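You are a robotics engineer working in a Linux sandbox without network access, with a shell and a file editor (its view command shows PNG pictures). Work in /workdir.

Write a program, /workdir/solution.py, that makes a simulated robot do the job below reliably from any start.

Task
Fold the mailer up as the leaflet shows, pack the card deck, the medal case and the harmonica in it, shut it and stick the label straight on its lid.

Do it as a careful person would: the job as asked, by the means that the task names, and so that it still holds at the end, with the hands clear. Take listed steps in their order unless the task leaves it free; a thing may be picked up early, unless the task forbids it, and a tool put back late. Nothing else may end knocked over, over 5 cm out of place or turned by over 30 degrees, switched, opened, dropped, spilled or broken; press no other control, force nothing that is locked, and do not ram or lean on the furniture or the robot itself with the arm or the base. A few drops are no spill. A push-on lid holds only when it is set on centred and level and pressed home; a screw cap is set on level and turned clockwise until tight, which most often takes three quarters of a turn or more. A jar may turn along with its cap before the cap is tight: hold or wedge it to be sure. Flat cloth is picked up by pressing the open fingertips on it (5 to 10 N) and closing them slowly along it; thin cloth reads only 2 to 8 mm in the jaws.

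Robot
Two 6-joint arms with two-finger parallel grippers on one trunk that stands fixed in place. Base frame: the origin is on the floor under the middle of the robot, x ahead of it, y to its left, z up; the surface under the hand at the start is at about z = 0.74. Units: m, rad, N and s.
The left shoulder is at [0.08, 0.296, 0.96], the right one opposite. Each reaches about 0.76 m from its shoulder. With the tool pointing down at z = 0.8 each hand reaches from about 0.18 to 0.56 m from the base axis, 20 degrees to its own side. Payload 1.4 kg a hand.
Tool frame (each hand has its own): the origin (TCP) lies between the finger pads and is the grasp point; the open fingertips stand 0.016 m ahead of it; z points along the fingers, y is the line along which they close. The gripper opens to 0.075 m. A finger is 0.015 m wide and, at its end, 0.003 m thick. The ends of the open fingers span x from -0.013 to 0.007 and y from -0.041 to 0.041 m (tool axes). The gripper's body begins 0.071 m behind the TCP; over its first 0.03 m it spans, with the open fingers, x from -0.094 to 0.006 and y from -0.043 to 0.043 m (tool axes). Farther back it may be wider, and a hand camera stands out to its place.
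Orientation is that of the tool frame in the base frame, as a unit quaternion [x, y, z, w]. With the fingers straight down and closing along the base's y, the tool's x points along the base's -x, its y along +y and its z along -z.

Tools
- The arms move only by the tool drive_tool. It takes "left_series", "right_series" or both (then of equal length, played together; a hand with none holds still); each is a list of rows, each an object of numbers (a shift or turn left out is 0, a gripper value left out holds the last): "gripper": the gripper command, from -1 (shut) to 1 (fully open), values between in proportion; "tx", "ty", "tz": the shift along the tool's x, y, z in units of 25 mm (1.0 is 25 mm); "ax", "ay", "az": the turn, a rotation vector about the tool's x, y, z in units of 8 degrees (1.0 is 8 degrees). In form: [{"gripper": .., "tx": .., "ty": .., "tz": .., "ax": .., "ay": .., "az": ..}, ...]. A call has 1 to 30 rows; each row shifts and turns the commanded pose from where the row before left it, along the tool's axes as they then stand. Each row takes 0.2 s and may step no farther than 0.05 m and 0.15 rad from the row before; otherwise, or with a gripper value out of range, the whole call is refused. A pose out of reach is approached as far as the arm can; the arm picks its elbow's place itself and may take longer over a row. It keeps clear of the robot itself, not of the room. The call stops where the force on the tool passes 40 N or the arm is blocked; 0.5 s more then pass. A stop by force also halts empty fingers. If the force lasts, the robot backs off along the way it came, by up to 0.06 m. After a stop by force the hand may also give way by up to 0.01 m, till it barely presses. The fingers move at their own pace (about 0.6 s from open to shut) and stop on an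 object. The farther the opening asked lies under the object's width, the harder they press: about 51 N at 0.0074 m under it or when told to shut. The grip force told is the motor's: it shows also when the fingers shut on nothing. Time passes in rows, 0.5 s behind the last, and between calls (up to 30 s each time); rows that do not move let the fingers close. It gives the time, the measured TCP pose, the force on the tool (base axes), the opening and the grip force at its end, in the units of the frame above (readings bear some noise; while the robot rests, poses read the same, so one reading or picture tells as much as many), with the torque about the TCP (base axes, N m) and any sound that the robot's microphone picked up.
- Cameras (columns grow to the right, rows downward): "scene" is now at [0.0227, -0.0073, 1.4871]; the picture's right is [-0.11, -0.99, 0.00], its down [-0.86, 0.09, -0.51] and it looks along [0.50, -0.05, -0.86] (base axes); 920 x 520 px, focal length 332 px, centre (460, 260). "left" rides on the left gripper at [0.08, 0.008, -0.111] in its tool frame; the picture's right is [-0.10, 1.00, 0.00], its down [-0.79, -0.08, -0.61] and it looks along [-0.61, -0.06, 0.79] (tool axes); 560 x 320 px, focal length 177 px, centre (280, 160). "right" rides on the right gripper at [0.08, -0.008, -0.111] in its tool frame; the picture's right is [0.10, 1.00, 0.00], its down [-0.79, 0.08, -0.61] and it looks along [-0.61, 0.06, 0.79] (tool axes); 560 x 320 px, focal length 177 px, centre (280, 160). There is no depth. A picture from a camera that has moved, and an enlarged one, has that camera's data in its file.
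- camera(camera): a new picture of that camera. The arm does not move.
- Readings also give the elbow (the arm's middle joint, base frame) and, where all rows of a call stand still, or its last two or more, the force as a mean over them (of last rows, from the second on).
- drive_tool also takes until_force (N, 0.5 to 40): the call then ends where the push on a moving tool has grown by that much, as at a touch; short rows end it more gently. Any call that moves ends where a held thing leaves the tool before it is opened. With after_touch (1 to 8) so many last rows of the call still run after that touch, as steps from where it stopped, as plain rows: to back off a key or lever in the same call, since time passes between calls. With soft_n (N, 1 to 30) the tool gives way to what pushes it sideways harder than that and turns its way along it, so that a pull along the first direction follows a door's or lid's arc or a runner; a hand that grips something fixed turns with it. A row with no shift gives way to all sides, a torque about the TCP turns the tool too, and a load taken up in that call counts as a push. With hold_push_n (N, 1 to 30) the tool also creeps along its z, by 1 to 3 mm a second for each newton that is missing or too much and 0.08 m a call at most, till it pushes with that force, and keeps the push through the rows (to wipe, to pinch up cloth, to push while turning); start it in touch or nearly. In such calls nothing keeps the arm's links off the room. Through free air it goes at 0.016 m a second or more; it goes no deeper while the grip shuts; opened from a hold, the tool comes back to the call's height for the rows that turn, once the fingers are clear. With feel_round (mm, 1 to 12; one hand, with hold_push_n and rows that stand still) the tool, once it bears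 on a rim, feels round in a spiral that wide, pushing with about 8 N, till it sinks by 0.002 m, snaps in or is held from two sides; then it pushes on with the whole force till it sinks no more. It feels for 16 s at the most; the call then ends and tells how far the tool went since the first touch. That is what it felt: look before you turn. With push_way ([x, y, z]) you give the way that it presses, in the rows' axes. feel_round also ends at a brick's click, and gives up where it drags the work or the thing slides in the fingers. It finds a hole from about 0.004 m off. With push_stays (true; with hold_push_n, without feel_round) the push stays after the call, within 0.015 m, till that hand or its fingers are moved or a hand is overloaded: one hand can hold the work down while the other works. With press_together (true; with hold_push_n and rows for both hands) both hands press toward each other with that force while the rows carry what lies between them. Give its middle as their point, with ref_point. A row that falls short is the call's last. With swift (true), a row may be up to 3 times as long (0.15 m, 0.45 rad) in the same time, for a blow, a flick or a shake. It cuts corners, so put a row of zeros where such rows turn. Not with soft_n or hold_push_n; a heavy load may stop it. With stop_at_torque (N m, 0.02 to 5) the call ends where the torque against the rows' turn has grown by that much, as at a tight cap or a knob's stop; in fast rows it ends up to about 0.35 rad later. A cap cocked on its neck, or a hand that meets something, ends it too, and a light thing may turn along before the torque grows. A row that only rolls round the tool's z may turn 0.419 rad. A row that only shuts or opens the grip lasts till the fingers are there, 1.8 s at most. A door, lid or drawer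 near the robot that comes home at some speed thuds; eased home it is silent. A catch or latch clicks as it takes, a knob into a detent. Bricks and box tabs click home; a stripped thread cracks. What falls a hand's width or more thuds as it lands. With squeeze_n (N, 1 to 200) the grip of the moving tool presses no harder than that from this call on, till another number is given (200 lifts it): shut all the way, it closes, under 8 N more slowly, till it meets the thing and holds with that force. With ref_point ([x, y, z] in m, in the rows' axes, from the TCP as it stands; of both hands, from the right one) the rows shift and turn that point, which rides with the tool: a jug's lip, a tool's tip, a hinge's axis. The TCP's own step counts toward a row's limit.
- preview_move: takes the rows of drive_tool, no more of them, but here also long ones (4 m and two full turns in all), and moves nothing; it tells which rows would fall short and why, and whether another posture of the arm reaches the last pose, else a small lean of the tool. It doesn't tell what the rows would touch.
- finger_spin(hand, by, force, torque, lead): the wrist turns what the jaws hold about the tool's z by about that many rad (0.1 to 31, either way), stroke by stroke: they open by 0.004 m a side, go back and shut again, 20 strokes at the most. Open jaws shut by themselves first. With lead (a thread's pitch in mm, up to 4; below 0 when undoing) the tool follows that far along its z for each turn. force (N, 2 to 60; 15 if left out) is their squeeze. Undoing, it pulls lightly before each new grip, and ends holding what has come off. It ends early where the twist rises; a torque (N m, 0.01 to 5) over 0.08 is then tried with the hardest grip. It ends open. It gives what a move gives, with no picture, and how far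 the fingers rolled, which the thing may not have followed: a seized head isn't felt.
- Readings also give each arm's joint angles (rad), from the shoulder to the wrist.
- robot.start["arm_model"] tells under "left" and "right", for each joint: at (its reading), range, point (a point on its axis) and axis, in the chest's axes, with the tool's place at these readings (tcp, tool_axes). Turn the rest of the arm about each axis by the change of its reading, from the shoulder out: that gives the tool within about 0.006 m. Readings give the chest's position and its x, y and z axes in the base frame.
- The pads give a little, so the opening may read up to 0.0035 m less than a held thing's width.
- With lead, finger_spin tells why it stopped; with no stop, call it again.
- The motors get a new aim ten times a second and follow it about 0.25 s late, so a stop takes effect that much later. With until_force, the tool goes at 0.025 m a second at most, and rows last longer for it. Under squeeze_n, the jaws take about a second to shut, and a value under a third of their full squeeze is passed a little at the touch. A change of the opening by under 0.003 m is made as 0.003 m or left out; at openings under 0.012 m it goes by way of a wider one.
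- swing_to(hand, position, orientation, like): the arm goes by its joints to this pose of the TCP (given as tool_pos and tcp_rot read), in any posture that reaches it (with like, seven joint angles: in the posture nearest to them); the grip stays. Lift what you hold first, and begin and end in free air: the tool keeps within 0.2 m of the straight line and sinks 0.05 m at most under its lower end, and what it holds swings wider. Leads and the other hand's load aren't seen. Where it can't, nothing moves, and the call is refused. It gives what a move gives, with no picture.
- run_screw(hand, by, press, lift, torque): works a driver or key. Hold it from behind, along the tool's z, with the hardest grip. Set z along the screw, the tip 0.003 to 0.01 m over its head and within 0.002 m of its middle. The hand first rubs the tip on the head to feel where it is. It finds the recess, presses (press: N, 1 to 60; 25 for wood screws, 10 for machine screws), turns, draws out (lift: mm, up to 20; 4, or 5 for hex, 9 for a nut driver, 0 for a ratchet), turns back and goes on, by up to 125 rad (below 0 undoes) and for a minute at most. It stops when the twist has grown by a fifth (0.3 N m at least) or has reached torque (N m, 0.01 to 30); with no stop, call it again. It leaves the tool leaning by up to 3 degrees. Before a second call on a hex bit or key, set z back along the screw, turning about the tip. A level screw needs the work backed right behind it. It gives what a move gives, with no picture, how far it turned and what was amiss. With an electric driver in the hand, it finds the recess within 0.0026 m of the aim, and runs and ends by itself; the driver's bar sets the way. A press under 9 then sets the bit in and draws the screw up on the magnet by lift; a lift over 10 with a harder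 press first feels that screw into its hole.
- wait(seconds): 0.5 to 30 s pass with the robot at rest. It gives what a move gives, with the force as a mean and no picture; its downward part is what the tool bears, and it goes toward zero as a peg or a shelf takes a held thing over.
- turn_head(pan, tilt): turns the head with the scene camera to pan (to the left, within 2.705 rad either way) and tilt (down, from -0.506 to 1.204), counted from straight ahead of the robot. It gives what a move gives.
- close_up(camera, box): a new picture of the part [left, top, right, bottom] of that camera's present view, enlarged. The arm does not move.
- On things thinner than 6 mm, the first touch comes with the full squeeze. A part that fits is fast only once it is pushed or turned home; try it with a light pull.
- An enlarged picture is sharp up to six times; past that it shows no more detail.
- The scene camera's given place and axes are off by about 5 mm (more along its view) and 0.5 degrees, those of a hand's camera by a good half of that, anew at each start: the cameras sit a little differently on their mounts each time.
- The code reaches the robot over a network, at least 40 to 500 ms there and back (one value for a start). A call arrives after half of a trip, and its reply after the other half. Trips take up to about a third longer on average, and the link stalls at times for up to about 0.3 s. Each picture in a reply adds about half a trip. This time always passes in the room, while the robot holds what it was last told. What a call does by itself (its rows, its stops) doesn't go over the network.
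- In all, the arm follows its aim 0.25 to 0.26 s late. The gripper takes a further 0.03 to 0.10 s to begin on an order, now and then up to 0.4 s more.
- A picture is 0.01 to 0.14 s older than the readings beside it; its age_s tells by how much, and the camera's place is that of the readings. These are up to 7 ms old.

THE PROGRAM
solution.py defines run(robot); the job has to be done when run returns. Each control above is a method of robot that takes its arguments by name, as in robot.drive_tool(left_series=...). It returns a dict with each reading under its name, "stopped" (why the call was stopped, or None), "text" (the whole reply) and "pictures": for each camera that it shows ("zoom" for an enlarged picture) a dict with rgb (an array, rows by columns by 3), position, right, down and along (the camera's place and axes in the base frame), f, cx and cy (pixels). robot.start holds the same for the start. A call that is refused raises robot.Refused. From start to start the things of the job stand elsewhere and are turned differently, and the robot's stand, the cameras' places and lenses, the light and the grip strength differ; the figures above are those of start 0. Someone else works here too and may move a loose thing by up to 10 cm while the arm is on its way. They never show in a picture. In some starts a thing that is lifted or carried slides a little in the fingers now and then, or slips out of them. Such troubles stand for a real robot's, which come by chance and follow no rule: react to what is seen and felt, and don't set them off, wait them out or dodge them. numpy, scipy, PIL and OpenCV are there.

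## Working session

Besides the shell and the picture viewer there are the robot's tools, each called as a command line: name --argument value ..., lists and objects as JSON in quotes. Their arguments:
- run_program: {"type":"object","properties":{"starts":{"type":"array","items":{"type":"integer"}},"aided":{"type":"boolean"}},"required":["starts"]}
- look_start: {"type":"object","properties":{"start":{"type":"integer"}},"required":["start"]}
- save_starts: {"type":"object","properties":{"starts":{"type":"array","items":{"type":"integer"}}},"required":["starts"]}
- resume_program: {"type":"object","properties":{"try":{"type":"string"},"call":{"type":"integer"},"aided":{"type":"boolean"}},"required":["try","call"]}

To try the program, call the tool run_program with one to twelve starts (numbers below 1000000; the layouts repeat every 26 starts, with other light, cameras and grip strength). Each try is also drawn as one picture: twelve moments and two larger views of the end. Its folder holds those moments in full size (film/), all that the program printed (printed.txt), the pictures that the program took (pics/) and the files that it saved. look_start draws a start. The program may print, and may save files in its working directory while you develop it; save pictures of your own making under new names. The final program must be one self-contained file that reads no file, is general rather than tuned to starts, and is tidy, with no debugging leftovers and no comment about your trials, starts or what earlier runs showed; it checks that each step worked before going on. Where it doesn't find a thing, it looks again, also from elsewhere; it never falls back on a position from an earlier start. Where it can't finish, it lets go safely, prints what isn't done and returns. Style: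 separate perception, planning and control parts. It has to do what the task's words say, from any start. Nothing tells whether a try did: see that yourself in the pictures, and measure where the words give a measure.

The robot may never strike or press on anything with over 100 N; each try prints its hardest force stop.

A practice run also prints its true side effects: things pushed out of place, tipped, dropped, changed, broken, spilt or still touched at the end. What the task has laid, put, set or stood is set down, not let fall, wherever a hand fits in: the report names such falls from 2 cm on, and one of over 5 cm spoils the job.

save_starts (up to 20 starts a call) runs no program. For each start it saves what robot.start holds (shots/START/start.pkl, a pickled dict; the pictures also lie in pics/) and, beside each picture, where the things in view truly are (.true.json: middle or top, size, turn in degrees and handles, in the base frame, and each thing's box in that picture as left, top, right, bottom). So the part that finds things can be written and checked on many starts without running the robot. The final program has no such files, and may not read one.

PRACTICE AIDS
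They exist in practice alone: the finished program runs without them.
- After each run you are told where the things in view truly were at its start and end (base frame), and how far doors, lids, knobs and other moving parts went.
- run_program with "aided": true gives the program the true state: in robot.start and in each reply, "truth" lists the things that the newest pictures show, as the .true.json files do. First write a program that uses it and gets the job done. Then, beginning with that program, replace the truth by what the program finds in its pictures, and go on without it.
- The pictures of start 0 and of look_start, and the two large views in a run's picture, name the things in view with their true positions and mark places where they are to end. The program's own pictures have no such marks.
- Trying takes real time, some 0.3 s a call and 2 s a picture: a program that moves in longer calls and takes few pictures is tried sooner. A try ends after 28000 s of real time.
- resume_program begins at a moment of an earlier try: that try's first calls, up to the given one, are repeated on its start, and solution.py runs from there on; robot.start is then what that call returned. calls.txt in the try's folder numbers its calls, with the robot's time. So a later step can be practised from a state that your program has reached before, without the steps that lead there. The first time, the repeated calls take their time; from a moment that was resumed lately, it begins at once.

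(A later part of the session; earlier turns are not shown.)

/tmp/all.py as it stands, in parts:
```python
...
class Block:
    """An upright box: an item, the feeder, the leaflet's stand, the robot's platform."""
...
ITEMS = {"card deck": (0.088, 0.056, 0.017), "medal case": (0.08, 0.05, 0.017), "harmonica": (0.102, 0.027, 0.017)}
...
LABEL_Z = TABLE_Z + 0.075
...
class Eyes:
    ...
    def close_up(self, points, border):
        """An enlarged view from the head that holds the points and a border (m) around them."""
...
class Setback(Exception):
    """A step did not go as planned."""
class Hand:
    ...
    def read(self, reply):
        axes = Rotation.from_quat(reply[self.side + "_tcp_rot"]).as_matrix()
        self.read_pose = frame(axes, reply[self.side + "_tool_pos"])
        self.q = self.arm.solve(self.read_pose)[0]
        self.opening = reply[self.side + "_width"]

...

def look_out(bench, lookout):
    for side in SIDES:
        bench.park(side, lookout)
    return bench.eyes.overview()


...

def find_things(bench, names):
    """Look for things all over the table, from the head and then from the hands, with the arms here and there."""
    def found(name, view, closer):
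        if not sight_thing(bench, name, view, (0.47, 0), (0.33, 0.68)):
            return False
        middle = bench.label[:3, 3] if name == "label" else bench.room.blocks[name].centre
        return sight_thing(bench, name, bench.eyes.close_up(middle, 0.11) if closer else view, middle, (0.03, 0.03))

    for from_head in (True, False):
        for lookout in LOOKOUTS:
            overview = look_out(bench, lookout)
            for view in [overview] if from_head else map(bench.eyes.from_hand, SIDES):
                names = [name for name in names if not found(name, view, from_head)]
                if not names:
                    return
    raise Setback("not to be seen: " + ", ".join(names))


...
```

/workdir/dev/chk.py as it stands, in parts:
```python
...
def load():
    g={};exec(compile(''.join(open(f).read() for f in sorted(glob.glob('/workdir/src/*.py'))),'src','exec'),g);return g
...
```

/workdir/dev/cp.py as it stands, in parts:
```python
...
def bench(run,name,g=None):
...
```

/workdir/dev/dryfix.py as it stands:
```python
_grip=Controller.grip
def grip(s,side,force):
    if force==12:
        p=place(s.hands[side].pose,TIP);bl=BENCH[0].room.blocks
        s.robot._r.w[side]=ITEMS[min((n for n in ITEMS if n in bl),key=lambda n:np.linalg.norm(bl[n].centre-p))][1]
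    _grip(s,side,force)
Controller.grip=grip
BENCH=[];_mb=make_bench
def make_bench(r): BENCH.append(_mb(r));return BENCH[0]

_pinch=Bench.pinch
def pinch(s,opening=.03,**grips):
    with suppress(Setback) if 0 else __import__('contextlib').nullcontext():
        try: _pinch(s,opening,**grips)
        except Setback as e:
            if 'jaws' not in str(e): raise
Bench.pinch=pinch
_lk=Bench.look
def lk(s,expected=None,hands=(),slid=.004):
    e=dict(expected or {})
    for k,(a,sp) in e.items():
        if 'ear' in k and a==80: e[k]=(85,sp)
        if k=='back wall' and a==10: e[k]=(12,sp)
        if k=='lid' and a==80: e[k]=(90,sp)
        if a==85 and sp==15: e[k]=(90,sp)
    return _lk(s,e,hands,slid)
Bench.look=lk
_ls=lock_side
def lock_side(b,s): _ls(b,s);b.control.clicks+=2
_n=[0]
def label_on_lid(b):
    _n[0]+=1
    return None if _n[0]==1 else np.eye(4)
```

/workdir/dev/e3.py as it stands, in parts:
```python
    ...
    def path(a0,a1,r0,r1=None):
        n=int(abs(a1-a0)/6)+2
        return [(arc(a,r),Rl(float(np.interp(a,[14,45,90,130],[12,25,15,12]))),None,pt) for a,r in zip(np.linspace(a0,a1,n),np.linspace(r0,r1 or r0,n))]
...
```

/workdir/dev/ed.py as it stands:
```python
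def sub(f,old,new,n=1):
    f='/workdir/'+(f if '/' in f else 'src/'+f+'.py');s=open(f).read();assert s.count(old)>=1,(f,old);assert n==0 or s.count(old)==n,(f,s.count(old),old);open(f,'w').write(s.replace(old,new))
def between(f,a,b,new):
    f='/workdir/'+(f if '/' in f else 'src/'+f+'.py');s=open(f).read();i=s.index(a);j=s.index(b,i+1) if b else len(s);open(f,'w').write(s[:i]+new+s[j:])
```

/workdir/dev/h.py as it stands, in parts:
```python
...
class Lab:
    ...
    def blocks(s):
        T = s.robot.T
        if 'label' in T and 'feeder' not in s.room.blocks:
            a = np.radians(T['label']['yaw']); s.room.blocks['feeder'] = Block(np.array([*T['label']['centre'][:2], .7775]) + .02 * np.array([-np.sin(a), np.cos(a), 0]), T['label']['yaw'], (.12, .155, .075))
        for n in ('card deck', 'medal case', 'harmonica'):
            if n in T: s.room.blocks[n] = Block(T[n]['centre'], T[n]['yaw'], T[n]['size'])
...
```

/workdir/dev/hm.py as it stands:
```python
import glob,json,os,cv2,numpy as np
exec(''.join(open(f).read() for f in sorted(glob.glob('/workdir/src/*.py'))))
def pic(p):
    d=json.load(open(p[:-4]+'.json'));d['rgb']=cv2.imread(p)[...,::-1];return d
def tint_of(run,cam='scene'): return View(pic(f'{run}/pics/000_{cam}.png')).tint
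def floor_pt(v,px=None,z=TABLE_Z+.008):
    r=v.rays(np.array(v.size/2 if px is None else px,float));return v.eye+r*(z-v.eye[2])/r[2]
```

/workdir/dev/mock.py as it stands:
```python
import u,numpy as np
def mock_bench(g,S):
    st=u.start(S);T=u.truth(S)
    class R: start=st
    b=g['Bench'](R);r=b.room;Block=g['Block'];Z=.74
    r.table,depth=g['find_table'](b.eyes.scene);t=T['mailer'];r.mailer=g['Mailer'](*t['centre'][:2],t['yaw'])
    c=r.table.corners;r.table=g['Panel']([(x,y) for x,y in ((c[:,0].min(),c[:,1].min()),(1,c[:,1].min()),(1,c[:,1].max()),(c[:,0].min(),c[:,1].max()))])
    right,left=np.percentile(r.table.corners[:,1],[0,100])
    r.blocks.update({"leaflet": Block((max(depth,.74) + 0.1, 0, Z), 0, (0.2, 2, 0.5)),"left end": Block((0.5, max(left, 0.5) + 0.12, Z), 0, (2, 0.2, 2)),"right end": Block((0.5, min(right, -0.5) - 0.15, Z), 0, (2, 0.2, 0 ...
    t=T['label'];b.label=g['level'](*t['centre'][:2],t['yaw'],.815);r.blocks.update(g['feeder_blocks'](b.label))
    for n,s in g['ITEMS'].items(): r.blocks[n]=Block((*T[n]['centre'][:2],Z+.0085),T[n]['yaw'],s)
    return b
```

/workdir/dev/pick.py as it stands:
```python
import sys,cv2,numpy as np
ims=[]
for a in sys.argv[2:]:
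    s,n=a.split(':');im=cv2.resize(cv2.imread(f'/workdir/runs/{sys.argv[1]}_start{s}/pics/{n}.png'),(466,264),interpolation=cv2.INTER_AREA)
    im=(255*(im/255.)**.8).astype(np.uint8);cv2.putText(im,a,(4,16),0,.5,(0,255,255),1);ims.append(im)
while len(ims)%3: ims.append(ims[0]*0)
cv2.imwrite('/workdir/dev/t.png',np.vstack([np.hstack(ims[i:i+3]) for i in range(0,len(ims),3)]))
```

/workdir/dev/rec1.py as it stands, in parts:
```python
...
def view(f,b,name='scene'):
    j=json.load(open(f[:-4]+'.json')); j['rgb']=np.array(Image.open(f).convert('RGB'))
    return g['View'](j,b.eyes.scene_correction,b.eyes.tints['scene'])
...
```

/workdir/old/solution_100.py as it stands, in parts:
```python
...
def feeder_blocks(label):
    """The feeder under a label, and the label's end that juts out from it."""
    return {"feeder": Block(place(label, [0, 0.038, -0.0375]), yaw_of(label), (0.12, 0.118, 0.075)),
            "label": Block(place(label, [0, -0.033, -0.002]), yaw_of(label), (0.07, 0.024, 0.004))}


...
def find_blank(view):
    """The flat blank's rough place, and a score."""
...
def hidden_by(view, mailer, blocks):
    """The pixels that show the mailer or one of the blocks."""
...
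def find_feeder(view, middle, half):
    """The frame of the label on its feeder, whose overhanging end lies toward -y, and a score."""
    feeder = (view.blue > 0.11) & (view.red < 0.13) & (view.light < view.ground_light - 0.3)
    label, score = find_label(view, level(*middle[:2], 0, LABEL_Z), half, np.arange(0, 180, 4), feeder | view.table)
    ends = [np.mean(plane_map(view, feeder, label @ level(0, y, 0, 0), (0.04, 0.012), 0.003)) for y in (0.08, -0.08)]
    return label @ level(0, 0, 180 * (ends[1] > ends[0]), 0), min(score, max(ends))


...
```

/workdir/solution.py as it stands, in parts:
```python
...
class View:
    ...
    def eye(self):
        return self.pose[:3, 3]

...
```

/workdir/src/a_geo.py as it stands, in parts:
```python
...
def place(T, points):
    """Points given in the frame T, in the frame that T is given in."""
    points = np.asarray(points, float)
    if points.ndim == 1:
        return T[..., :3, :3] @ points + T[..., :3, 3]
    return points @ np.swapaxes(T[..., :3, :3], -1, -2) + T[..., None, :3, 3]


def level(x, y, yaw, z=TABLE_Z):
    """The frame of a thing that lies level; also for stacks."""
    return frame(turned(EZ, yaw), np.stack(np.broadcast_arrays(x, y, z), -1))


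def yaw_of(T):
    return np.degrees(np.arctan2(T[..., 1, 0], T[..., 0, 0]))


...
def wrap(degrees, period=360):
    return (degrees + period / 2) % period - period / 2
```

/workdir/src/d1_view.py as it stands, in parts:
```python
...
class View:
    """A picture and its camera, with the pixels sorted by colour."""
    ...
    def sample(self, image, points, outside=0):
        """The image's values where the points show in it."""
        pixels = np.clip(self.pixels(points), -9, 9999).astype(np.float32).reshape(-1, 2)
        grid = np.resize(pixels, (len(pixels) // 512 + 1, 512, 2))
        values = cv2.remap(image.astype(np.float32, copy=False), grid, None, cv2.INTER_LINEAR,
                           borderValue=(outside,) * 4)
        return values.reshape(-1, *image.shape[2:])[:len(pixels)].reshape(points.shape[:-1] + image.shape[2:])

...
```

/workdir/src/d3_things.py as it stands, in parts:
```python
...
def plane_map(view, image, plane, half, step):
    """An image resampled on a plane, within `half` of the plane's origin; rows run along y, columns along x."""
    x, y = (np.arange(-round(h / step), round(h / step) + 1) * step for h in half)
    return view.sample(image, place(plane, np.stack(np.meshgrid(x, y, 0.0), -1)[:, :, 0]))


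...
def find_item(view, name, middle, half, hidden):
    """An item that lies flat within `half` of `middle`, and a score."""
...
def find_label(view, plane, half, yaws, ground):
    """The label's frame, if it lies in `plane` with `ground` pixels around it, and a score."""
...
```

View /workdir/dev/t.png

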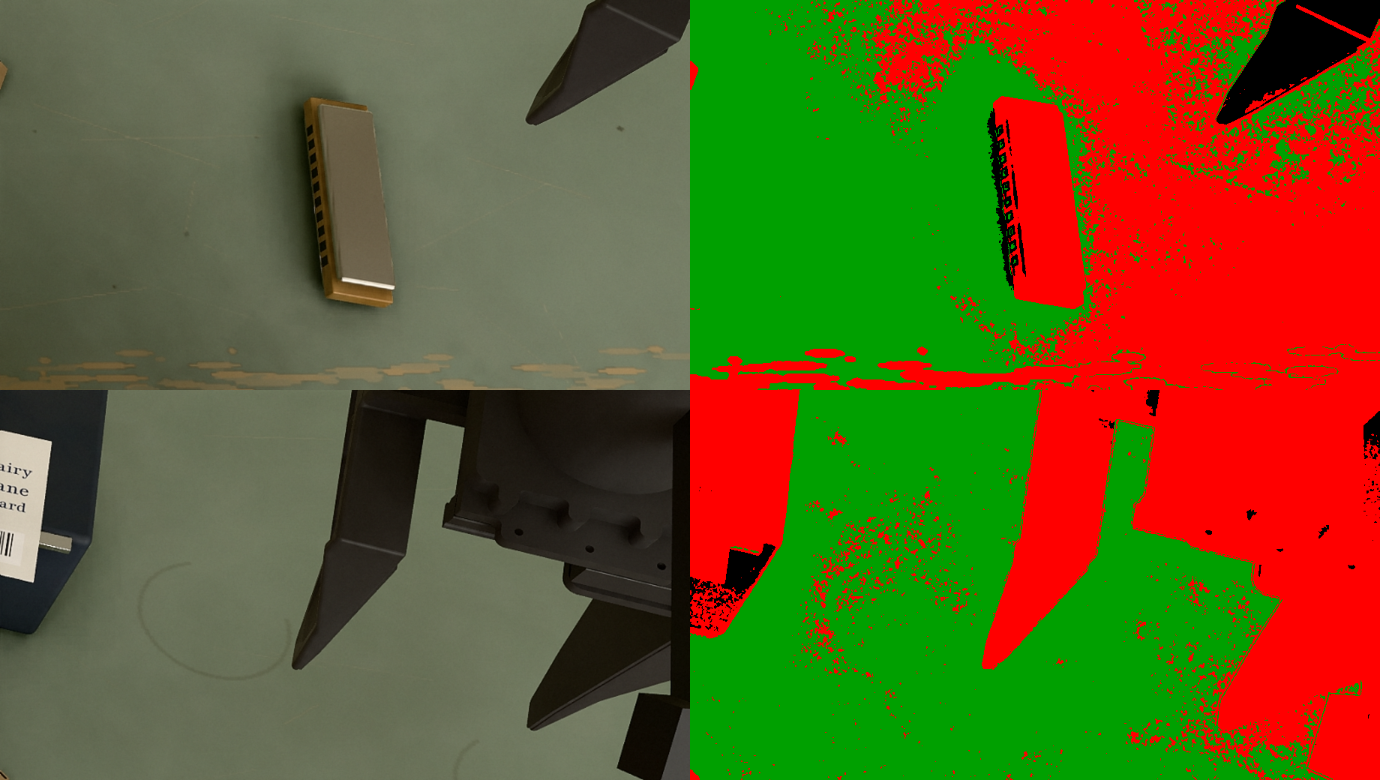

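```bash
cd /workdir; cat > dev/hm2.py <<'E'
exec(open('/workdir/dev/hm.py').read())
import pickle,re
from multiprocessing import Pool
cv2.setNumThreads(1)
def one(run):
    out=[]
    try:
        tints={c:tint_of(run,c) for c in('scene','left','right')}
    except Exception: return out
    P=sorted(glob.glob(run+'/pics/*.png'),key=lambda x:int(os.path.basename(x).split('_')[0]))
    for p in P:
        n,c=os.path.basename(p)[:-4].split('_')
        if int(n)<58 or c=='scene' or not os.path.exists(p[:-4]+'.json'): continue
        d=json.load(open(p[:-4]+'.json'))
        if c=='zoom':
            if not(int(n)<80 or d['f']>1700): continue
            if int(n)>=80 and not any(os.path.exists(f'{run}/pics/{int(n)-k:03d}_scene.png') for k in(1,2,3,4,5)): continue
        else:
            ax=np.transpose([d[k] for k in('right','down','along')]);tip=np.array(d['position'])+ax@[0,.036,.14]
            if tip[2]>.82 or np.hypot(tip[0]-.42,tip[1])<.17: continue
        v=View(pic(p),tint=tints['scene' if c=='zoom' else c])
        m=floor_pt(v) if c=='zoom' else np.r_[tip[:2],.748];half=(.03,.03) if c=='zoom' else(.06,.06)
        r={k:find_item(v,k,m,half,np.zeros(v.light.shape,bool)) for k in ITEMS}
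        out.append((p,c,m,half,{k:(b.centre,b.yaw,s) for k,(b,s) in r.items()}))
    return out
runs=[r for r in sorted(glob.glob('/workdir/runs/*')) if int(os.path.basename(r)[:3])>=88 and os.path.exists(r+'/pics/005_scene.png')]
print(len(runs))
D=sum(Pool(2).map(one,runs,1),[]);pickle.dump(D,open('/workdir/dev/hm.pkl','wb'));print(len(D))
for k in ITEMS:
    for c in('zoom','hand'):
        s=np.array([x[4][k][2] for x in D if (x[1]=='zoom')==(c=='zoom')]);print(k,c,np.histogram(s,np.arange(.2,1.01,.1))[0])
E
time timeout 400 python3 dev/hm2.py
```

```text
61
503
card deck zoom [85 65  6  0  0  4 15 54]
card deck hand [85  3  6  0  1  4  5  0]
medal case zoom [123  37   0   0   0   0  42  29]
medal case hand [93  1  0  0  3  3  3  0]
harmonica zoom [ 66 115  43   2   0  13  51   2]
harmonica hand [ 4 13 65 28  1  3  7  4]
real	1m3.273s
user	1m55.829s
sys	0m2.424s
```

```bash
cd /workdir; cat > dev/hm3.py <<'E'
exec(open('/workdir/dev/hm.py').read())
import pickle
np.set_printoptions(suppress=True,linewidth=200,precision=2)
D=pickle.load(open('/workdir/dev/hm.pkl','rb'));T={}
rows=[]
for p,c,m,half,r in D:
    ce,yaw,s=r['harmonica'];other=max(r['card deck'][2],r['medal case'][2])
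    if s<.6 and not('135' in p and c=='zoom' and s>.4 and other<.5 and ce[0]<.4): continue
    if other>s: continue
    run=os.path.dirname(os.path.dirname(p));cam='scene' if c=='zoom' else c
    if (run,cam) not in T: T[run,cam]=tint_of(run,cam)
    v=View(pic(p),tint=T[run,cam]);F=level(*ce[:2],yaw,.757)
    top=place(F,np.array([(x,y,0) for x in np.linspace(-.035,.035,15) for y in(-.005,0,.005)]))
    ring=place(F,np.array([(.075*np.cos(a),.045*np.sin(a),-.017) for a in np.linspace(0,6.28,60)]))
    g=lambda im,P,q:np.percentile(v.sample(im,P),q)
    L=g(v.light,ring,50)
    rows.append((p[14:-4].replace('/pics/',' '),s,*g(v.red,top,[10,50]),g(v.blue,top,50),*(g(v.light,top,[10,50])-L),*g(v.red,ring,[10,90]),*g(v.blue,ring,[50,90]),v.ground_light-L))
A=np.array([r[1:] for r in rows]);print('score red10 red50 blue50 l10 l50 | ring red10 red90 blue50 blue90 gl')
for q in(0,5,25,50,75,95,100): print(q,np.percentile(A,q,axis=0))
for r in sorted(rows,key=lambda r:r[1])[:14]: print(r[0],np.array(r[1:]))
E
python3 dev/hm3.py
```

```text
score red10 red50 blue50 l10 l50 | ring red10 red90 blue50 blue90 gl
0 [ 0.42  0.11  0.12 -0.06 -1.15 -0.38 -0.02 -0.01 -0.06 -0.01 -0.29]
5 [ 0.47  0.12  0.13 -0.05 -0.66 -0.31 -0.02  0.01 -0.02  0.   -0.28]
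25 [ 0.8   0.13  0.14 -0.02 -0.22 -0.16 -0.01  0.01  0.    0.02 -0.06]
50 [ 0.82  0.15  0.15 -0.   -0.13 -0.09 -0.01  0.02  0.02  0.04  0.  ]
75 [ 0.85  0.16  0.16  0.04 -0.02  0.02 -0.    0.02  0.03  0.05  0.02]
95 [0.9  0.17 0.17 0.09 0.13 0.19 0.   0.1  0.1  0.11 0.09]
100 [0.91 0.18 0.18 0.12 0.32 0.68 0.   0.19 0.1  0.22 0.18]
100_start135 468_zoom [ 0.42  0.16  0.17  0.05 -0.19 -0.16 -0.    0.02  0.1   0.11 -0.28]
100_start135 491_zoom [ 0.43  0.16  0.17  0.05 -0.19 -0.17 -0.    0.02  0.1   0.11 -0.28]
100_start135 070_zoom [ 0.44  0.16  0.17  0.05 -0.19 -0.18 -0.    0.02  0.1   0.11 -0.29]
100_start135 065_zoom [ 0.45  0.16  0.17  0.04 -0.18 -0.17 -0.    0.02  0.1   0.11 -0.28]
100_start135 487_zoom [ 0.47  0.16  0.17  0.04 -0.17 -0.16 -0.    0.02  0.1   0.11 -0.27]
100_start135 464_zoom [ 0.48  0.16  0.17  0.04 -0.18 -0.16 -0.    0.02  0.1   0.11 -0.28]
100_start142 071_right [ 0.64  0.13  0.15 -0.   -1.15 -0.12 -0.01  0.13  0.01  0.04 -0.06]
094_start81 065_zoom [ 0.74  0.14  0.15  0.05  0.07  0.1  -0.01  0.11  0.05  0.22  0.01]
098_start121 063_zoom [ 0.75  0.15  0.15 -0.01 -0.15 -0.14 -0.01  0.01  0.04  0.05  0.  ]
094_start101 066_zoom [ 0.75  0.14  0.15 -0.01 -0.1  -0.09 -0.    0.02  0.02  0.03  0.02]
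099_start107 435_zoom [ 0.75  0.13  0.14  0.06 -0.2  -0.11 -0.01  0.04  0.05  0.06 -0.1 ]
099_start109 439_right [ 0.76  0.15  0.17  0.06 -0.77 -0.35 -0.02  0.02  0.06  0.08 -0.18]
094_start99 494_zoom [ 0.77  0.16  0.17 -0.03 -0.32 -0.31 -0.    0.01  0.01  0.03  0.02]
100_start133 065_zoom [ 0.77  0.13  0.14  0.08 -0.02  0.02 -0.01  0.16  0.06  0.13 -0.04]
```

```bash
cd /workdir; cp -r src old/src21; python3 - <<'E'
import sys; sys.path.insert(0,'dev')
from ed import sub
sub('d3_things','''def item_pixels(view, name):
''','''def bare_table(view):
    """The table's pixels, with those that its sheen makes bluer."""
    return view.table | ((np.abs(view.red) < 0.04) & (np.abs(view.blue - 0.1) < 0.1))


def item_pixels(view, name, bare):
''')
sub('d3_things','''        mask = ~view.table & (view.light > view.ground_light - 0.55) & (view.blue < 0.4) & (view.red < 0.6)
''','''        dimmest = max(view.ground_light - 0.55, np.median(np.r_[view.light[bare], 0]) - 0.7)
        mask = ~bare & (view.light > dimmest) & (view.blue < 0.4) & (view.red < 0.6)
''')
sub('d3_things','''    mask = item_pixels(view, name)
''','''    ground = bare_table(view)
    mask = item_pixels(view, name, ground)
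''')
sub('d3_things','''    ground = view.table
''','')
E
cat > dev/hm4.py <<'E'
exec(open('/workdir/dev/hm.py').read())
import pickle,functools
from multiprocessing import Pool
cv2.setNumThreads(1);np.set_printoptions(suppress=True,linewidth=200,precision=2)
D=pickle.load(open('/workdir/dev/hm.pkl','rb'));tint_of=functools.cache(tint_of)
def one(x):
    p,c,m,half,r=x;v=View(pic(p),tint=tint_of(os.path.dirname(os.path.dirname(p)),'scene' if c=='zoom' else c))
    return {k:(b.centre,b.yaw,s) for k in ITEMS for b,s in [find_item(v,k,m,half,np.zeros(v.light.shape,bool))]}
N=Pool(2).map(one,D,8)
for k in ITEMS:
    for c in('zoom','hand'):
        I=[i for i,x in enumerate(D) if (x[1]=='zoom')==(c=='zoom')]
        print(k,c,np.histogram([D[i][4][k][2] for i in I],np.arange(.2,1.01,.1))[0],np.histogram([N[i][k][2] for i in I],np.arange(.2,1.01,.1))[0])
    for x,n in zip(D,N):
        o,w=x[4][k],n[k];d=np.linalg.norm(o[0]-w[0])*1e3
        if max(o[2],w[2])>.47 and((o[2]>.5)!=(w[2]>.5) or abs(o[2]-w[2])>.06 or d>2 or abs(wrap(o[1]-w[1],180))>2): print('  ',x[0][14:-4],np.array([o[2],w[2],d,wrap(o[1]-w[1],180)]))
E
time python3 dev/hm4.py
```

```text
card deck zoom [85 65  6  0  0  4 15 54] [92 65  6  0  0  4 15 54]
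card deck hand [85  3  6  0  1  4  5  0] [85  3  6  0  1  4  5  0]
medal case zoom [123  37   0   0   0   0  42  29] [133  37   0   0   0   0  42  29]
medal case hand [93  1  0  0  3  3  3  0] [94  1  0  0  3  3  3  0]
harmonica zoom [ 66 115  43   2   0  13  51   2] [ 63 113  43   1   0  15  55   2]
harmonica hand [ 4 13 65 28  1  3  7  4] [ 4 13 64 29  1  3  6  5]
   094_start101/pics/218_right [0.49 0.5  0.   0.  ]
   094_start93/pics/254_right [ 0.46  0.48  4.27 -2.  ]
   099_start117/pics/062_zoom [0.35 0.47 0.75 0.  ]
   099_start124/pics/065_zoom [0.41 0.51 2.85 3.  ]
   100_start135/pics/065_zoom [0.45 0.81 3.26 1.  ]
   100_start135/pics/070_zoom [0.44 0.81 2.66 2.  ]
   100_start135/pics/075_zoom [ 0.58  0.33  4.59 -2.  ]
   100_start135/pics/464_zoom [0.48 0.81 1.35 2.  ]
   100_start135/pics/468_zoom [0.42 0.81 1.58 1.  ]
   100_start135/pics/472_zoom [ 0.57  0.32  8.5  -2.  ]
   100_start135/pics/487_zoom [0.47 0.81 2.02 2.  ]
   100_start135/pics/491_zoom [0.43 0.81 3.2  1.  ]
   100_start150/pics/063_zoom [ 0.41  0.48 35.24 -1.  ]
   100_start150/pics/590_zoom [ 0.41  0.49 35.24 -1.  ]
   100_start150/pics/596_zoom [ 0.41  0.48 34.35  0.  ]
real	0m58.970s
user	1m51.601s
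sys	0m2.249s
```

```bash
cd /workdir; cat > dev/hm5.py <<'E'
exec(open('/workdir/dev/hm.py').read())
from multiprocessing import Pool
cv2.setNumThreads(1);np.set_printoptions(suppress=True,linewidth=200,precision=2)
O={};exec(open('/workdir/old/solution_100.py').read(),O)
def one(run):
    P=[p for p in sorted(glob.glob(run+'/pics/*_scene.png')) if 50<int(os.path.basename(p)[:3])<80]
    if not P: return None
    v=View(pic(P[0]),tint=tint_of(run));m=find_blank(v)[0];lab,ls=find_feeder(v,(.47,0),(.33,.68));out=[]
    for fi in (O['find_item'],find_item):
        B=list(feeder_blocks(lab).values());r=[]
        for k in ITEMS:
            b,s=fi(v,k,(.47,0),(.33,.68),hidden_by(v,m,B));B.append(b);r.append([*b.centre[:2],s])
        out.append(r)
    return run[14:],np.array(out),ls
runs=[r for r in sorted(glob.glob('/workdir/runs/*')) if int(os.path.basename(r)[:3])>=94 and os.path.exists(r+'/pics/005_scene.png')]
R=[x for x in Pool(2).map(one,runs,1) if x]
A=np.array([x[1] for x in R]);print(len(R),'min old',A[:,0,:,2].min(0),'new',A[:,1,:,2].min(0),'label',min(x[2] for x in R))
for n,a,ls in R:
    d=np.linalg.norm(a[0,:,:2]-a[1,:,:2],axis=1)*1e3
    if d.max()>2.5 or a[:,:,2].min()<.62 or np.abs(a[0,:,2]-a[1,:,2]).max()>.04 or ls<.6: print(n,d,a[0,:,2],a[1,:,2],round(float(ls),2))
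E
time python3 dev/hm5.py; python3 dev/pick.py 100 150:586_right 150:590_zoom 150:599_right 133:$(ls runs/100_start133/pics/*right.png | tail -1 | xargs basename | sed s/.png//) 148:$(ls runs/100_start148/pics/*right.png | tail -1 | xargs basename | sed s/.png//) 142:$(ls runs/100_start142/pics/*right.png | tail -1 | xargs basename | sed s/.png//)
```

```text
48 min old [0.66 0.7  0.6 ] new [0.66 0.7  0.76] label 0.5512995
094_start92 [0.5 0.  0. ] [0.83 0.77 0.89] [0.86 0.77 0.89] 0.56
099_start124 [0. 0. 0.] [0.75 0.74 0.89] [0.75 0.74 0.89] 0.59
100_start135 [0.   0.   1.58] [0.86 0.77 0.6 ] [0.87 0.77 0.9 ] 0.55
100_start141 [0. 0. 0.] [0.82 0.7  0.85] [0.84 0.7  0.85] 0.57
100_start154 [0. 0. 0.] [0.8  0.77 0.89] [0.86 0.77 0.89] 0.57
real	0m25.411s
user	0m46.844s
sys	0m1.105s
```

View /workdir/dev/t.png

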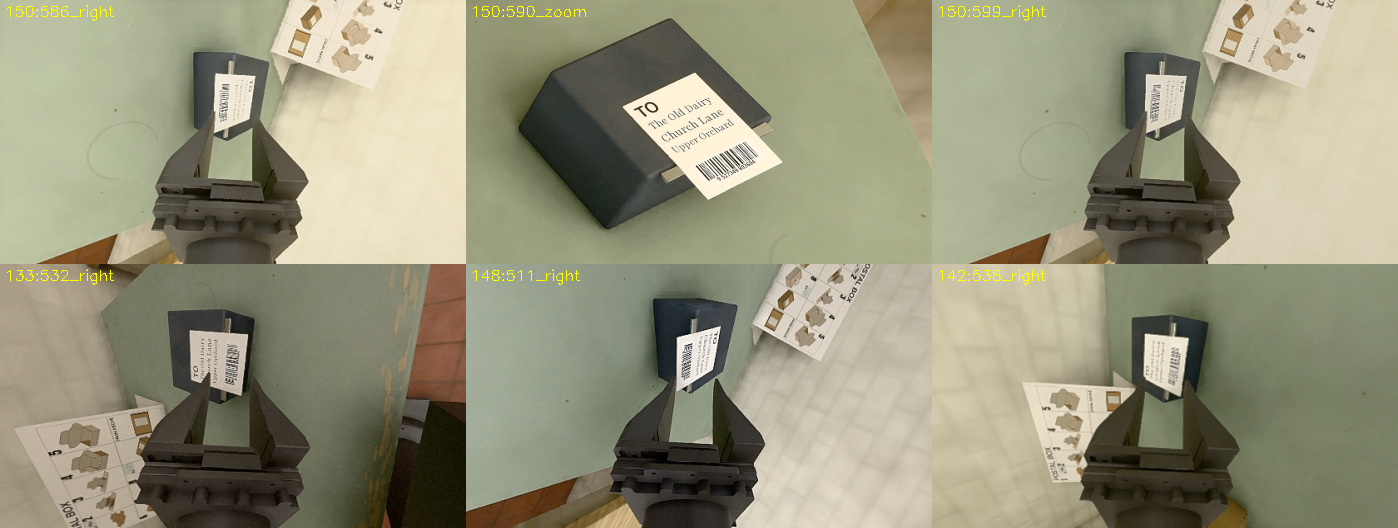

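```bash
cd /workdir; cat > dev/hm6.py <<'E'
exec(open('/workdir/dev/hm.py').read())
from multiprocessing import Pool
cv2.setNumThreads(1);np.set_printoptions(suppress=True,linewidth=200,precision=2)
def parts(view,middle,half):
    feeder = (view.blue > 0.11) & (view.red < 0.13) & (view.light < view.ground_light - 0.3)
    label, score = find_label(view, level(*middle[:2], 0, LABEL_Z), half, np.arange(0, 180, 4), feeder | view.table)
    ends = [np.mean(plane_map(view, feeder, label @ level(0, y, 0, 0), (0.04, 0.012), 0.003)) for y in (0.08, -0.08)]
    return label,score,max(ends),min(ends)
def one(run):
    P=[p for p in sorted(glob.glob(run+'/pics/*_scene.png')) if 50<int(os.path.basename(p)[:3])<80]
    if len(P)<2: return None
    t=tint_of(run);v=View(pic(P[1]),tint=t);a=parts(v,(.47,0),(.33,.68));n=int(os.path.basename(P[1])[:3])
    z=f'{run}/pics/{n+1:03d}_zoom.png'
    if not os.path.exists(z): return None
    b=parts(View(pic(z),tint=t),a[0][:3,3],(.03,.03))
    Z=sorted(glob.glob(run+'/pics/*_zoom.png'))[-1];vz=View(pic(Z),tint=t)
    return run[14:],n,np.r_[a[1:],b[1:],a[0][:2,3]]
runs=[r for r in sorted(glob.glob('/workdir/runs/*')) if int(os.path.basename(r)[:3])>=70 and os.path.exists(r+'/pics/005_scene.png')]
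R=[x for x in Pool(2).map(one,runs,1) if x];A=np.array([x[2] for x in R]);print(len(R))
for q in(0,5,25,50,100): print(q,np.percentile(A,q,axis=0))
for r in sorted(R,key=lambda r:min(r[2][[0,1,3,4]]))[:12]: print(*r)
E
time python3 dev/hm6.py
```

```text
123
0 [ 0.48  0.67  0.    0.8   0.89  0.    0.34 -0.51]
5 [ 0.58  0.8   0.    0.84  0.91  0.    0.35 -0.49]
25 [ 0.69  0.88  0.    0.88  1.    0.    0.45 -0.44]
50 [ 0.73  0.92  0.    0.91  1.    0.    0.49 -0.35]
100 [ 0.88  1.    0.37  0.94  1.    0.44  0.64 -0.18]
092_start66 60 [ 0.48  0.67  0.1   0.8   1.    0.    0.63 -0.44]
092_start53 63 [ 0.55  0.99  0.    0.87  1.    0.    0.47 -0.37]
100_start135 61 [ 0.56  1.    0.23  0.87  1.    0.44  0.62 -0.36]
094_start92 61 [ 0.56  0.86  0.02  0.88  1.    0.    0.62 -0.43]
083_start19 62 [ 0.57  0.9   0.    0.9   0.99  0.    0.57 -0.34]
100_start154 62 [ 0.58  0.89  0.    0.82  0.99  0.    0.63 -0.43]
100_start141 60 [ 0.58  0.91  0.    0.91  1.    0.    0.64 -0.38]
092_start61 61 [ 0.58  0.78  0.    0.85  0.98  0.    0.63 -0.27]
085_start19 62 [ 0.59  0.89  0.    0.89  1.    0.    0.57 -0.34]
072_start3 62 [ 0.59  0.98  0.    0.83  1.    0.    0.35 -0.49]
083_start3 61 [ 0.59  0.99  0.    0.84  1.    0.    0.35 -0.49]
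073_start3 63 [ 0.59  0.99  0.    0.84  1.    0.    0.35 -0.49]
real	0m32.715s
user	1m0.575s
sys	0m1.650s
```

```bash
cd /workdir; python3 - <<'E'
import sys; sys.path.insert(0,'dev')
from ed import sub,between
between('g2_survey','def sight_thing(','    for from_head in','''def seek_thing(room, name, view, middle, half):
    """The frame in which a view shows an item or the label best, and a score."""
    if name == "label":
        return find_feeder(view, middle, half)
    others = [block for other, block in room.blocks.items() if other != name and other in (*ITEMS, "feeder", "label")]
    item, score = find_item(view, name, middle, half, hidden_by(view, room.mailer, others))
    return item.pose, score


def sight_thing(bench, name, view, middle, half):
    """Note where an item or the label lies, if the view shows it well enough."""
    blocks, (pose, score) = bench.room.blocks, seek_thing(bench.room, name, view, middle, half)
    if score < 0.55:
        return False
    if name == "label":
        bench.label = pose
        blocks.update(feeder_blocks(pose))
    else:
        known_yaw = blocks[name].yaw if name in blocks else 0
        blocks[name] = Block(pose[:3, 3], known_yaw + wrap(yaw_of(pose) - known_yaw, 180), ITEMS[name])
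    return True


def find_things(bench, names):
    """Look for things all over the table, from the head and then from the hands, with the arms here and there."""
    def found(name, view, closer):
        pose, score = seek_thing(bench.room, name, view, (0.47, 0), (0.33, 0.68))
        middle = pose[:3, 3]
        return score > 0.4 and sight_thing(bench, name, bench.eyes.close_up(middle, 0.11) if closer else view, middle, (0.03, 0.03))

''')
E
grep -n -A4 "^def wrap\|^def yaw_of" src/a_geo.py; grep -n "sight_thing\|find_things\|find_item" dev/dry.py dev/mock.py dev/fake.py exp/all.py exp/t2.py dev/h2.py | cut -c1-200; awk 'length($0)>140' src/*.py | wc -l
cat > dev/hm7.py <<'E'
exec(open('/workdir/dev/hm.py').read())
from types import SimpleNamespace as NS
from multiprocessing import Pool
cv2.setNumThreads(1);np.set_printoptions(suppress=True,linewidth=200,precision=2)
O={};exec(open('/workdir/old/solution_100.py').read(),O)
def one(run):
    P=[p for p in sorted(glob.glob(run+'/pics/*_scene.png')) if 50<int(os.path.basename(p)[:3])<80]
    t=tint_of(run);v=View(pic(P[1]),tint=t);n=int(os.path.basename(P[1])[:3]);m=find_blank(v)[0];out=[]
    for G in (O,globals()):
        Z=iter(range(n+1,n+5));b=NS(label=None,room=NS(blocks={},mailer=m),eyes=NS(close_up=lambda *a:View(pic(f'{run}/pics/{next(Z):03d}_zoom.png'),tint=t)))
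        def look(*a):
            if b.room.blocks: raise Setback('second look')
            return v
        G['look_out']=look
        try: G['find_things'](b,['label',*ITEMS])
        except Exception as e: out.append(repr(e));continue
        out.append(np.array([[*b.room.blocks[k].centre[:2]*1e3,b.room.blocks[k].yaw] for k in('label',*ITEMS)]))
    a,b=out
    if isinstance(a,str) or isinstance(b,str): return run[14:],[x if isinstance(x,str) else 'ok' for x in out]
    return run[14:],np.r_[np.abs(a-b)[:,:2].max(),np.abs(wrap(a[:,2]-b[:,2],180)).max()]
for r in Pool(2).map(one,sorted(glob.glob('/workdir/runs/09[89]*')+glob.glob('/workdir/runs/100*')),1): print(*r,end=' | ')
E
python3 dev/hm7.py; echo; dev/mk dbg+all; python3 dev/dry.py "[0,5]" "GAVE|FAILED|File|Error|DONE"; cp old/solution_100.py solution.py
```

```text
76:def yaw_of(T):
77-    return np.degrees(np.arctan2(T[..., 1, 0], T[..., 0, 0]))
78-
79-
80-def ramp(rows, step):
--
87:def wrap(degrees, period=360):
88-    return (degrees + period / 2) % period - period / 2
dev/dry.py:27:    g['sight_thing']=sight;g['find_blank']=lambda v:(None,1);g['measure_blank']=lambda b,r:0
dev/h2.py:99:trace('find_item', lambda r, *a: '%s %.0f s%.2f' % (vec(r[0].centre[:2]), r[0].yaw, r[1]))
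0
098_start104 [0.75 0.  ] | 098_start105 [0.75 1.  ] | 098_start106 [0.75 0.  ] | 098_start108 [0.5 0. ] | 098_start111 [0. 0.] | 098_start112 [0. 0.] | 098_start114 [0. 0.] | 098_start120 [0. 0.] | 098_start121 [0. 0.] | 098_start123 [1. 0.] | 098_start125 [0. 1.] | 098_start129 [0.75 0.  ] | 099_start107 [0. 0.] | 099_start109 [0.25 0.  ] | 099_start110 [0. 0.] | 099_start113 [0. 0.] | 099_start115 [0.75 0.  ] | 099_start116 [0.75 0.  ] | 099_start117 [0. 0.] | 099_start118 [0.75 0.  ] | 099_start119 [0. 0.] | 099_start122 [0. 0.] | 099_start124 [0. 0.] | 099_start126 [0. 0.] | 100_start133 [0.5 0. ] | 100_start135 ["Setback('second look')", 'ok'] | 100_start136 [0.5 0. ] | 100_start139 [1. 0.] | 100_start141 [0. 0.] | 100_start142 [0. 0.] | 100_start143 [0.75 0.  ] | 100_start144 [0.75 0.  ] | 100_start145 [0.67 0.  ] | 100_start148 [0. 0.] | 100_start150 [0.75 0.  ] | 100_start154 [0.5 0. ] | 
Setback in the step 'make room for the mailer': not to be seen: medal case.
Setback in the step 'make room for the mailer': not to be seen: medal case.
Setback in the step 'make room for the mailer': not to be seen: medal case.
Setback in the step 'make room for the mailer': not to be seen: medal case.
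Setback in the step 'make room for the mailer': not to be seen: medal case.
Setback in the step 'make room for the mailer': not to be seen: medal case.
Setback in the step 'make room for the mailer': not to be seen: medal case.
GAVE UP 3 not to be seen: medal case
0 rows 1287 t9 GAVE UP 3 not to be seen: medal case
Setback in the step 'make room for the mailer': not to be seen: label.
Setback in the step 'make room for the mailer': not to be seen: label.
Setback in the step 'make room for the mailer': not to be seen: label.
Setback in the step 'make room for the mailer': not to be seen: label.
Setback in the step 'make room for the mailer': not to be seen: label.
Setback in the step 'make room for the mailer': not to be seen: label.
Setback in the step 'make room for the mailer': not to be seen: label.
GAVE UP 3 not to be seen: label
5 rows 1290 t18 GAVE UP 3 not to be seen: label
```

```bash
cd /workdir; sed -n 14,30p dev/dry.py | cut -c1-220; python3 - <<'E'
import sys; sys.path.insert(0,'dev')
from ed import sub
sub('dev/dry.py',"g['sight_thing']=sight;","g['sight_thing']=sight;g['seek_thing']=lambda *a:(np.eye(4),1);")
E
dev/mk dbg+all; python3 dev/dry.py "[0,5]" "GAVE|FAILED|File|Error|DONE"; cat src/*.py > solution.py; cp solution.py old/solution_101.py; diff old/solution_100.py solution.py
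```

```text
                if 'gripper' in w:
                    if (w['gripper']+1)/2*.075>s.w[h]+.002 and s.r[h+'_width']<=s.w[h]: s.w[h]=0
                    s.r[h+'_width']=max(s.w[h],(w['gripper']+1)/2*.075)
        return dict(s.r)
    def __getattr__(s,n): return lambda **k:dict(s.r,pictures=s.start['pictures'])
os.makedirs('/tmp/dry%d'%os.getpid(),exist_ok=True);os.chdir('/tmp/dry%d'%os.getpid())
SRC=open('/workdir/solution.py').read()
pat=sys.argv[2] if len(sys.argv)>2 else 'FAILED|File|Setback|Error'
for S in eval(sys.argv[1]):
    g={};exec(compile(SRC,'solution.py','exec'),g);g.pop('STATE',0);r=R(S);m=mock_bench(g,S);t0=time.time()
    def find_mailer(b): b.room.table,b.room.blocks,b.room.mailer,b.label=m.room.table,m.room.blocks,m.room.mailer,m.label
    g['STEPS']=(('',find_mailer,None),('',lambda b:0,None),('',lambda b:0,None))+g['STEPS'][3:]
    sight=lambda *a:True
    g['sight_thing']=sight;g['find_blank']=lambda v:(None,1);g['measure_blank']=lambda b,r:0
    for n in('overview','close_up','from_hand'): setattr(g['Eyes'],n,lambda s,*a:s.scene)
    g['fit_mailer']=lambda v,m,s,f:(m[0],0)
    pd=g['plan_drag']
DONE 12
0 rows 4855 t28 
DONE 12
5 rows 4524 t28 
744c744,749
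< def item_pixels(view, name):
---
> def bare_table(view):
>     """The table's pixels, with those that its sheen makes bluer."""
>     return view.table | ((np.abs(view.red) < 0.04) & (np.abs(view.blue - 0.1) < 0.1))
> 
> 
> def item_pixels(view, name, bare):
750c755,756
<         mask = ~view.table & (view.light > view.ground_light - 0.55) & (view.blue < 0.4) & (view.red < 0.6)
---
>         dimmest = max(view.ground_light - 0.55, np.median(np.r_[view.light[bare], 0]) - 0.7)
>         mask = ~bare & (view.light > dimmest) & (view.blue < 0.4) & (view.red < 0.6)
758c764,765
<     mask = item_pixels(view, name)
---
>     ground = bare_table(view)
>     mask = item_pixels(view, name, ground)
761d767
<     ground = view.table
2275a2282,2290
> def seek_thing(room, name, view, middle, half):
>     """The frame in which a view shows an item or the label best, and a score."""
>     if name == "label":
>         return find_feeder(view, middle, half)
>     others = [block for other, block in room.blocks.items() if other != name and other in (*ITEMS, "feeder", "label")]
>     item, score = find_item(view, name, middle, half, hidden_by(view, room.mailer, others))
>     return item.pose, score
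> 
> 
2278c2293,2295
<     room = bench.room
---
>     blocks, (pose, score) = bench.room.blocks, seek_thing(bench.room, name, view, middle, half)
>     if score < 0.55:
>         return False
2280,2283c2297,2298
<         label, score = find_feeder(view, middle, half)
<         if score > 0.5:
<             bench.label = label
<             room.blocks.update(feeder_blocks(label))
---
>         bench.label = pose
>         blocks.update(feeder_blocks(pose))
2285,2290c2300,2302
<         others = [block for other, block in room.blocks.items() if other != name and other in (*ITEMS, "feeder", "label")]
<         item, score = find_item(view, name, middle, half, hidden_by(view, room.mailer, others))
<         if score > 0.5:
<             known = room.blocks.get(name, item)
<             room.blocks[name] = Block(item.centre, known.yaw + wrap(item.yaw - known.yaw, 180), item.size)
<     return score > 0.5
---
>         known_yaw = blocks[name].yaw if name in blocks else 0
>         blocks[name] = Block(pose[:3, 3], known_yaw + wrap(yaw_of(pose) - known_yaw, 180), ITEMS[name])
>     return True
2296,2299c2308,2310
<         if not sight_thing(bench, name, view, (0.47, 0), (0.33, 0.68)):
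<             return False
<         middle = bench.label[:3, 3] if name == "label" else bench.room.blocks[name].centre
<         return sight_thing(bench, name, bench.eyes.close_up(middle, 0.11) if closer else view, middle, (0.03, 0.03))
---
>         pose, score = seek_thing(bench.room, name, view, (0.47, 0), (0.33, 0.68))
>         middle = pose[:3, 3]
>         return score > 0.4 and sight_thing(bench, name, bench.eyes.close_up(middle, 0.11) if closer else view, middle, (0.03, 0.03))
```

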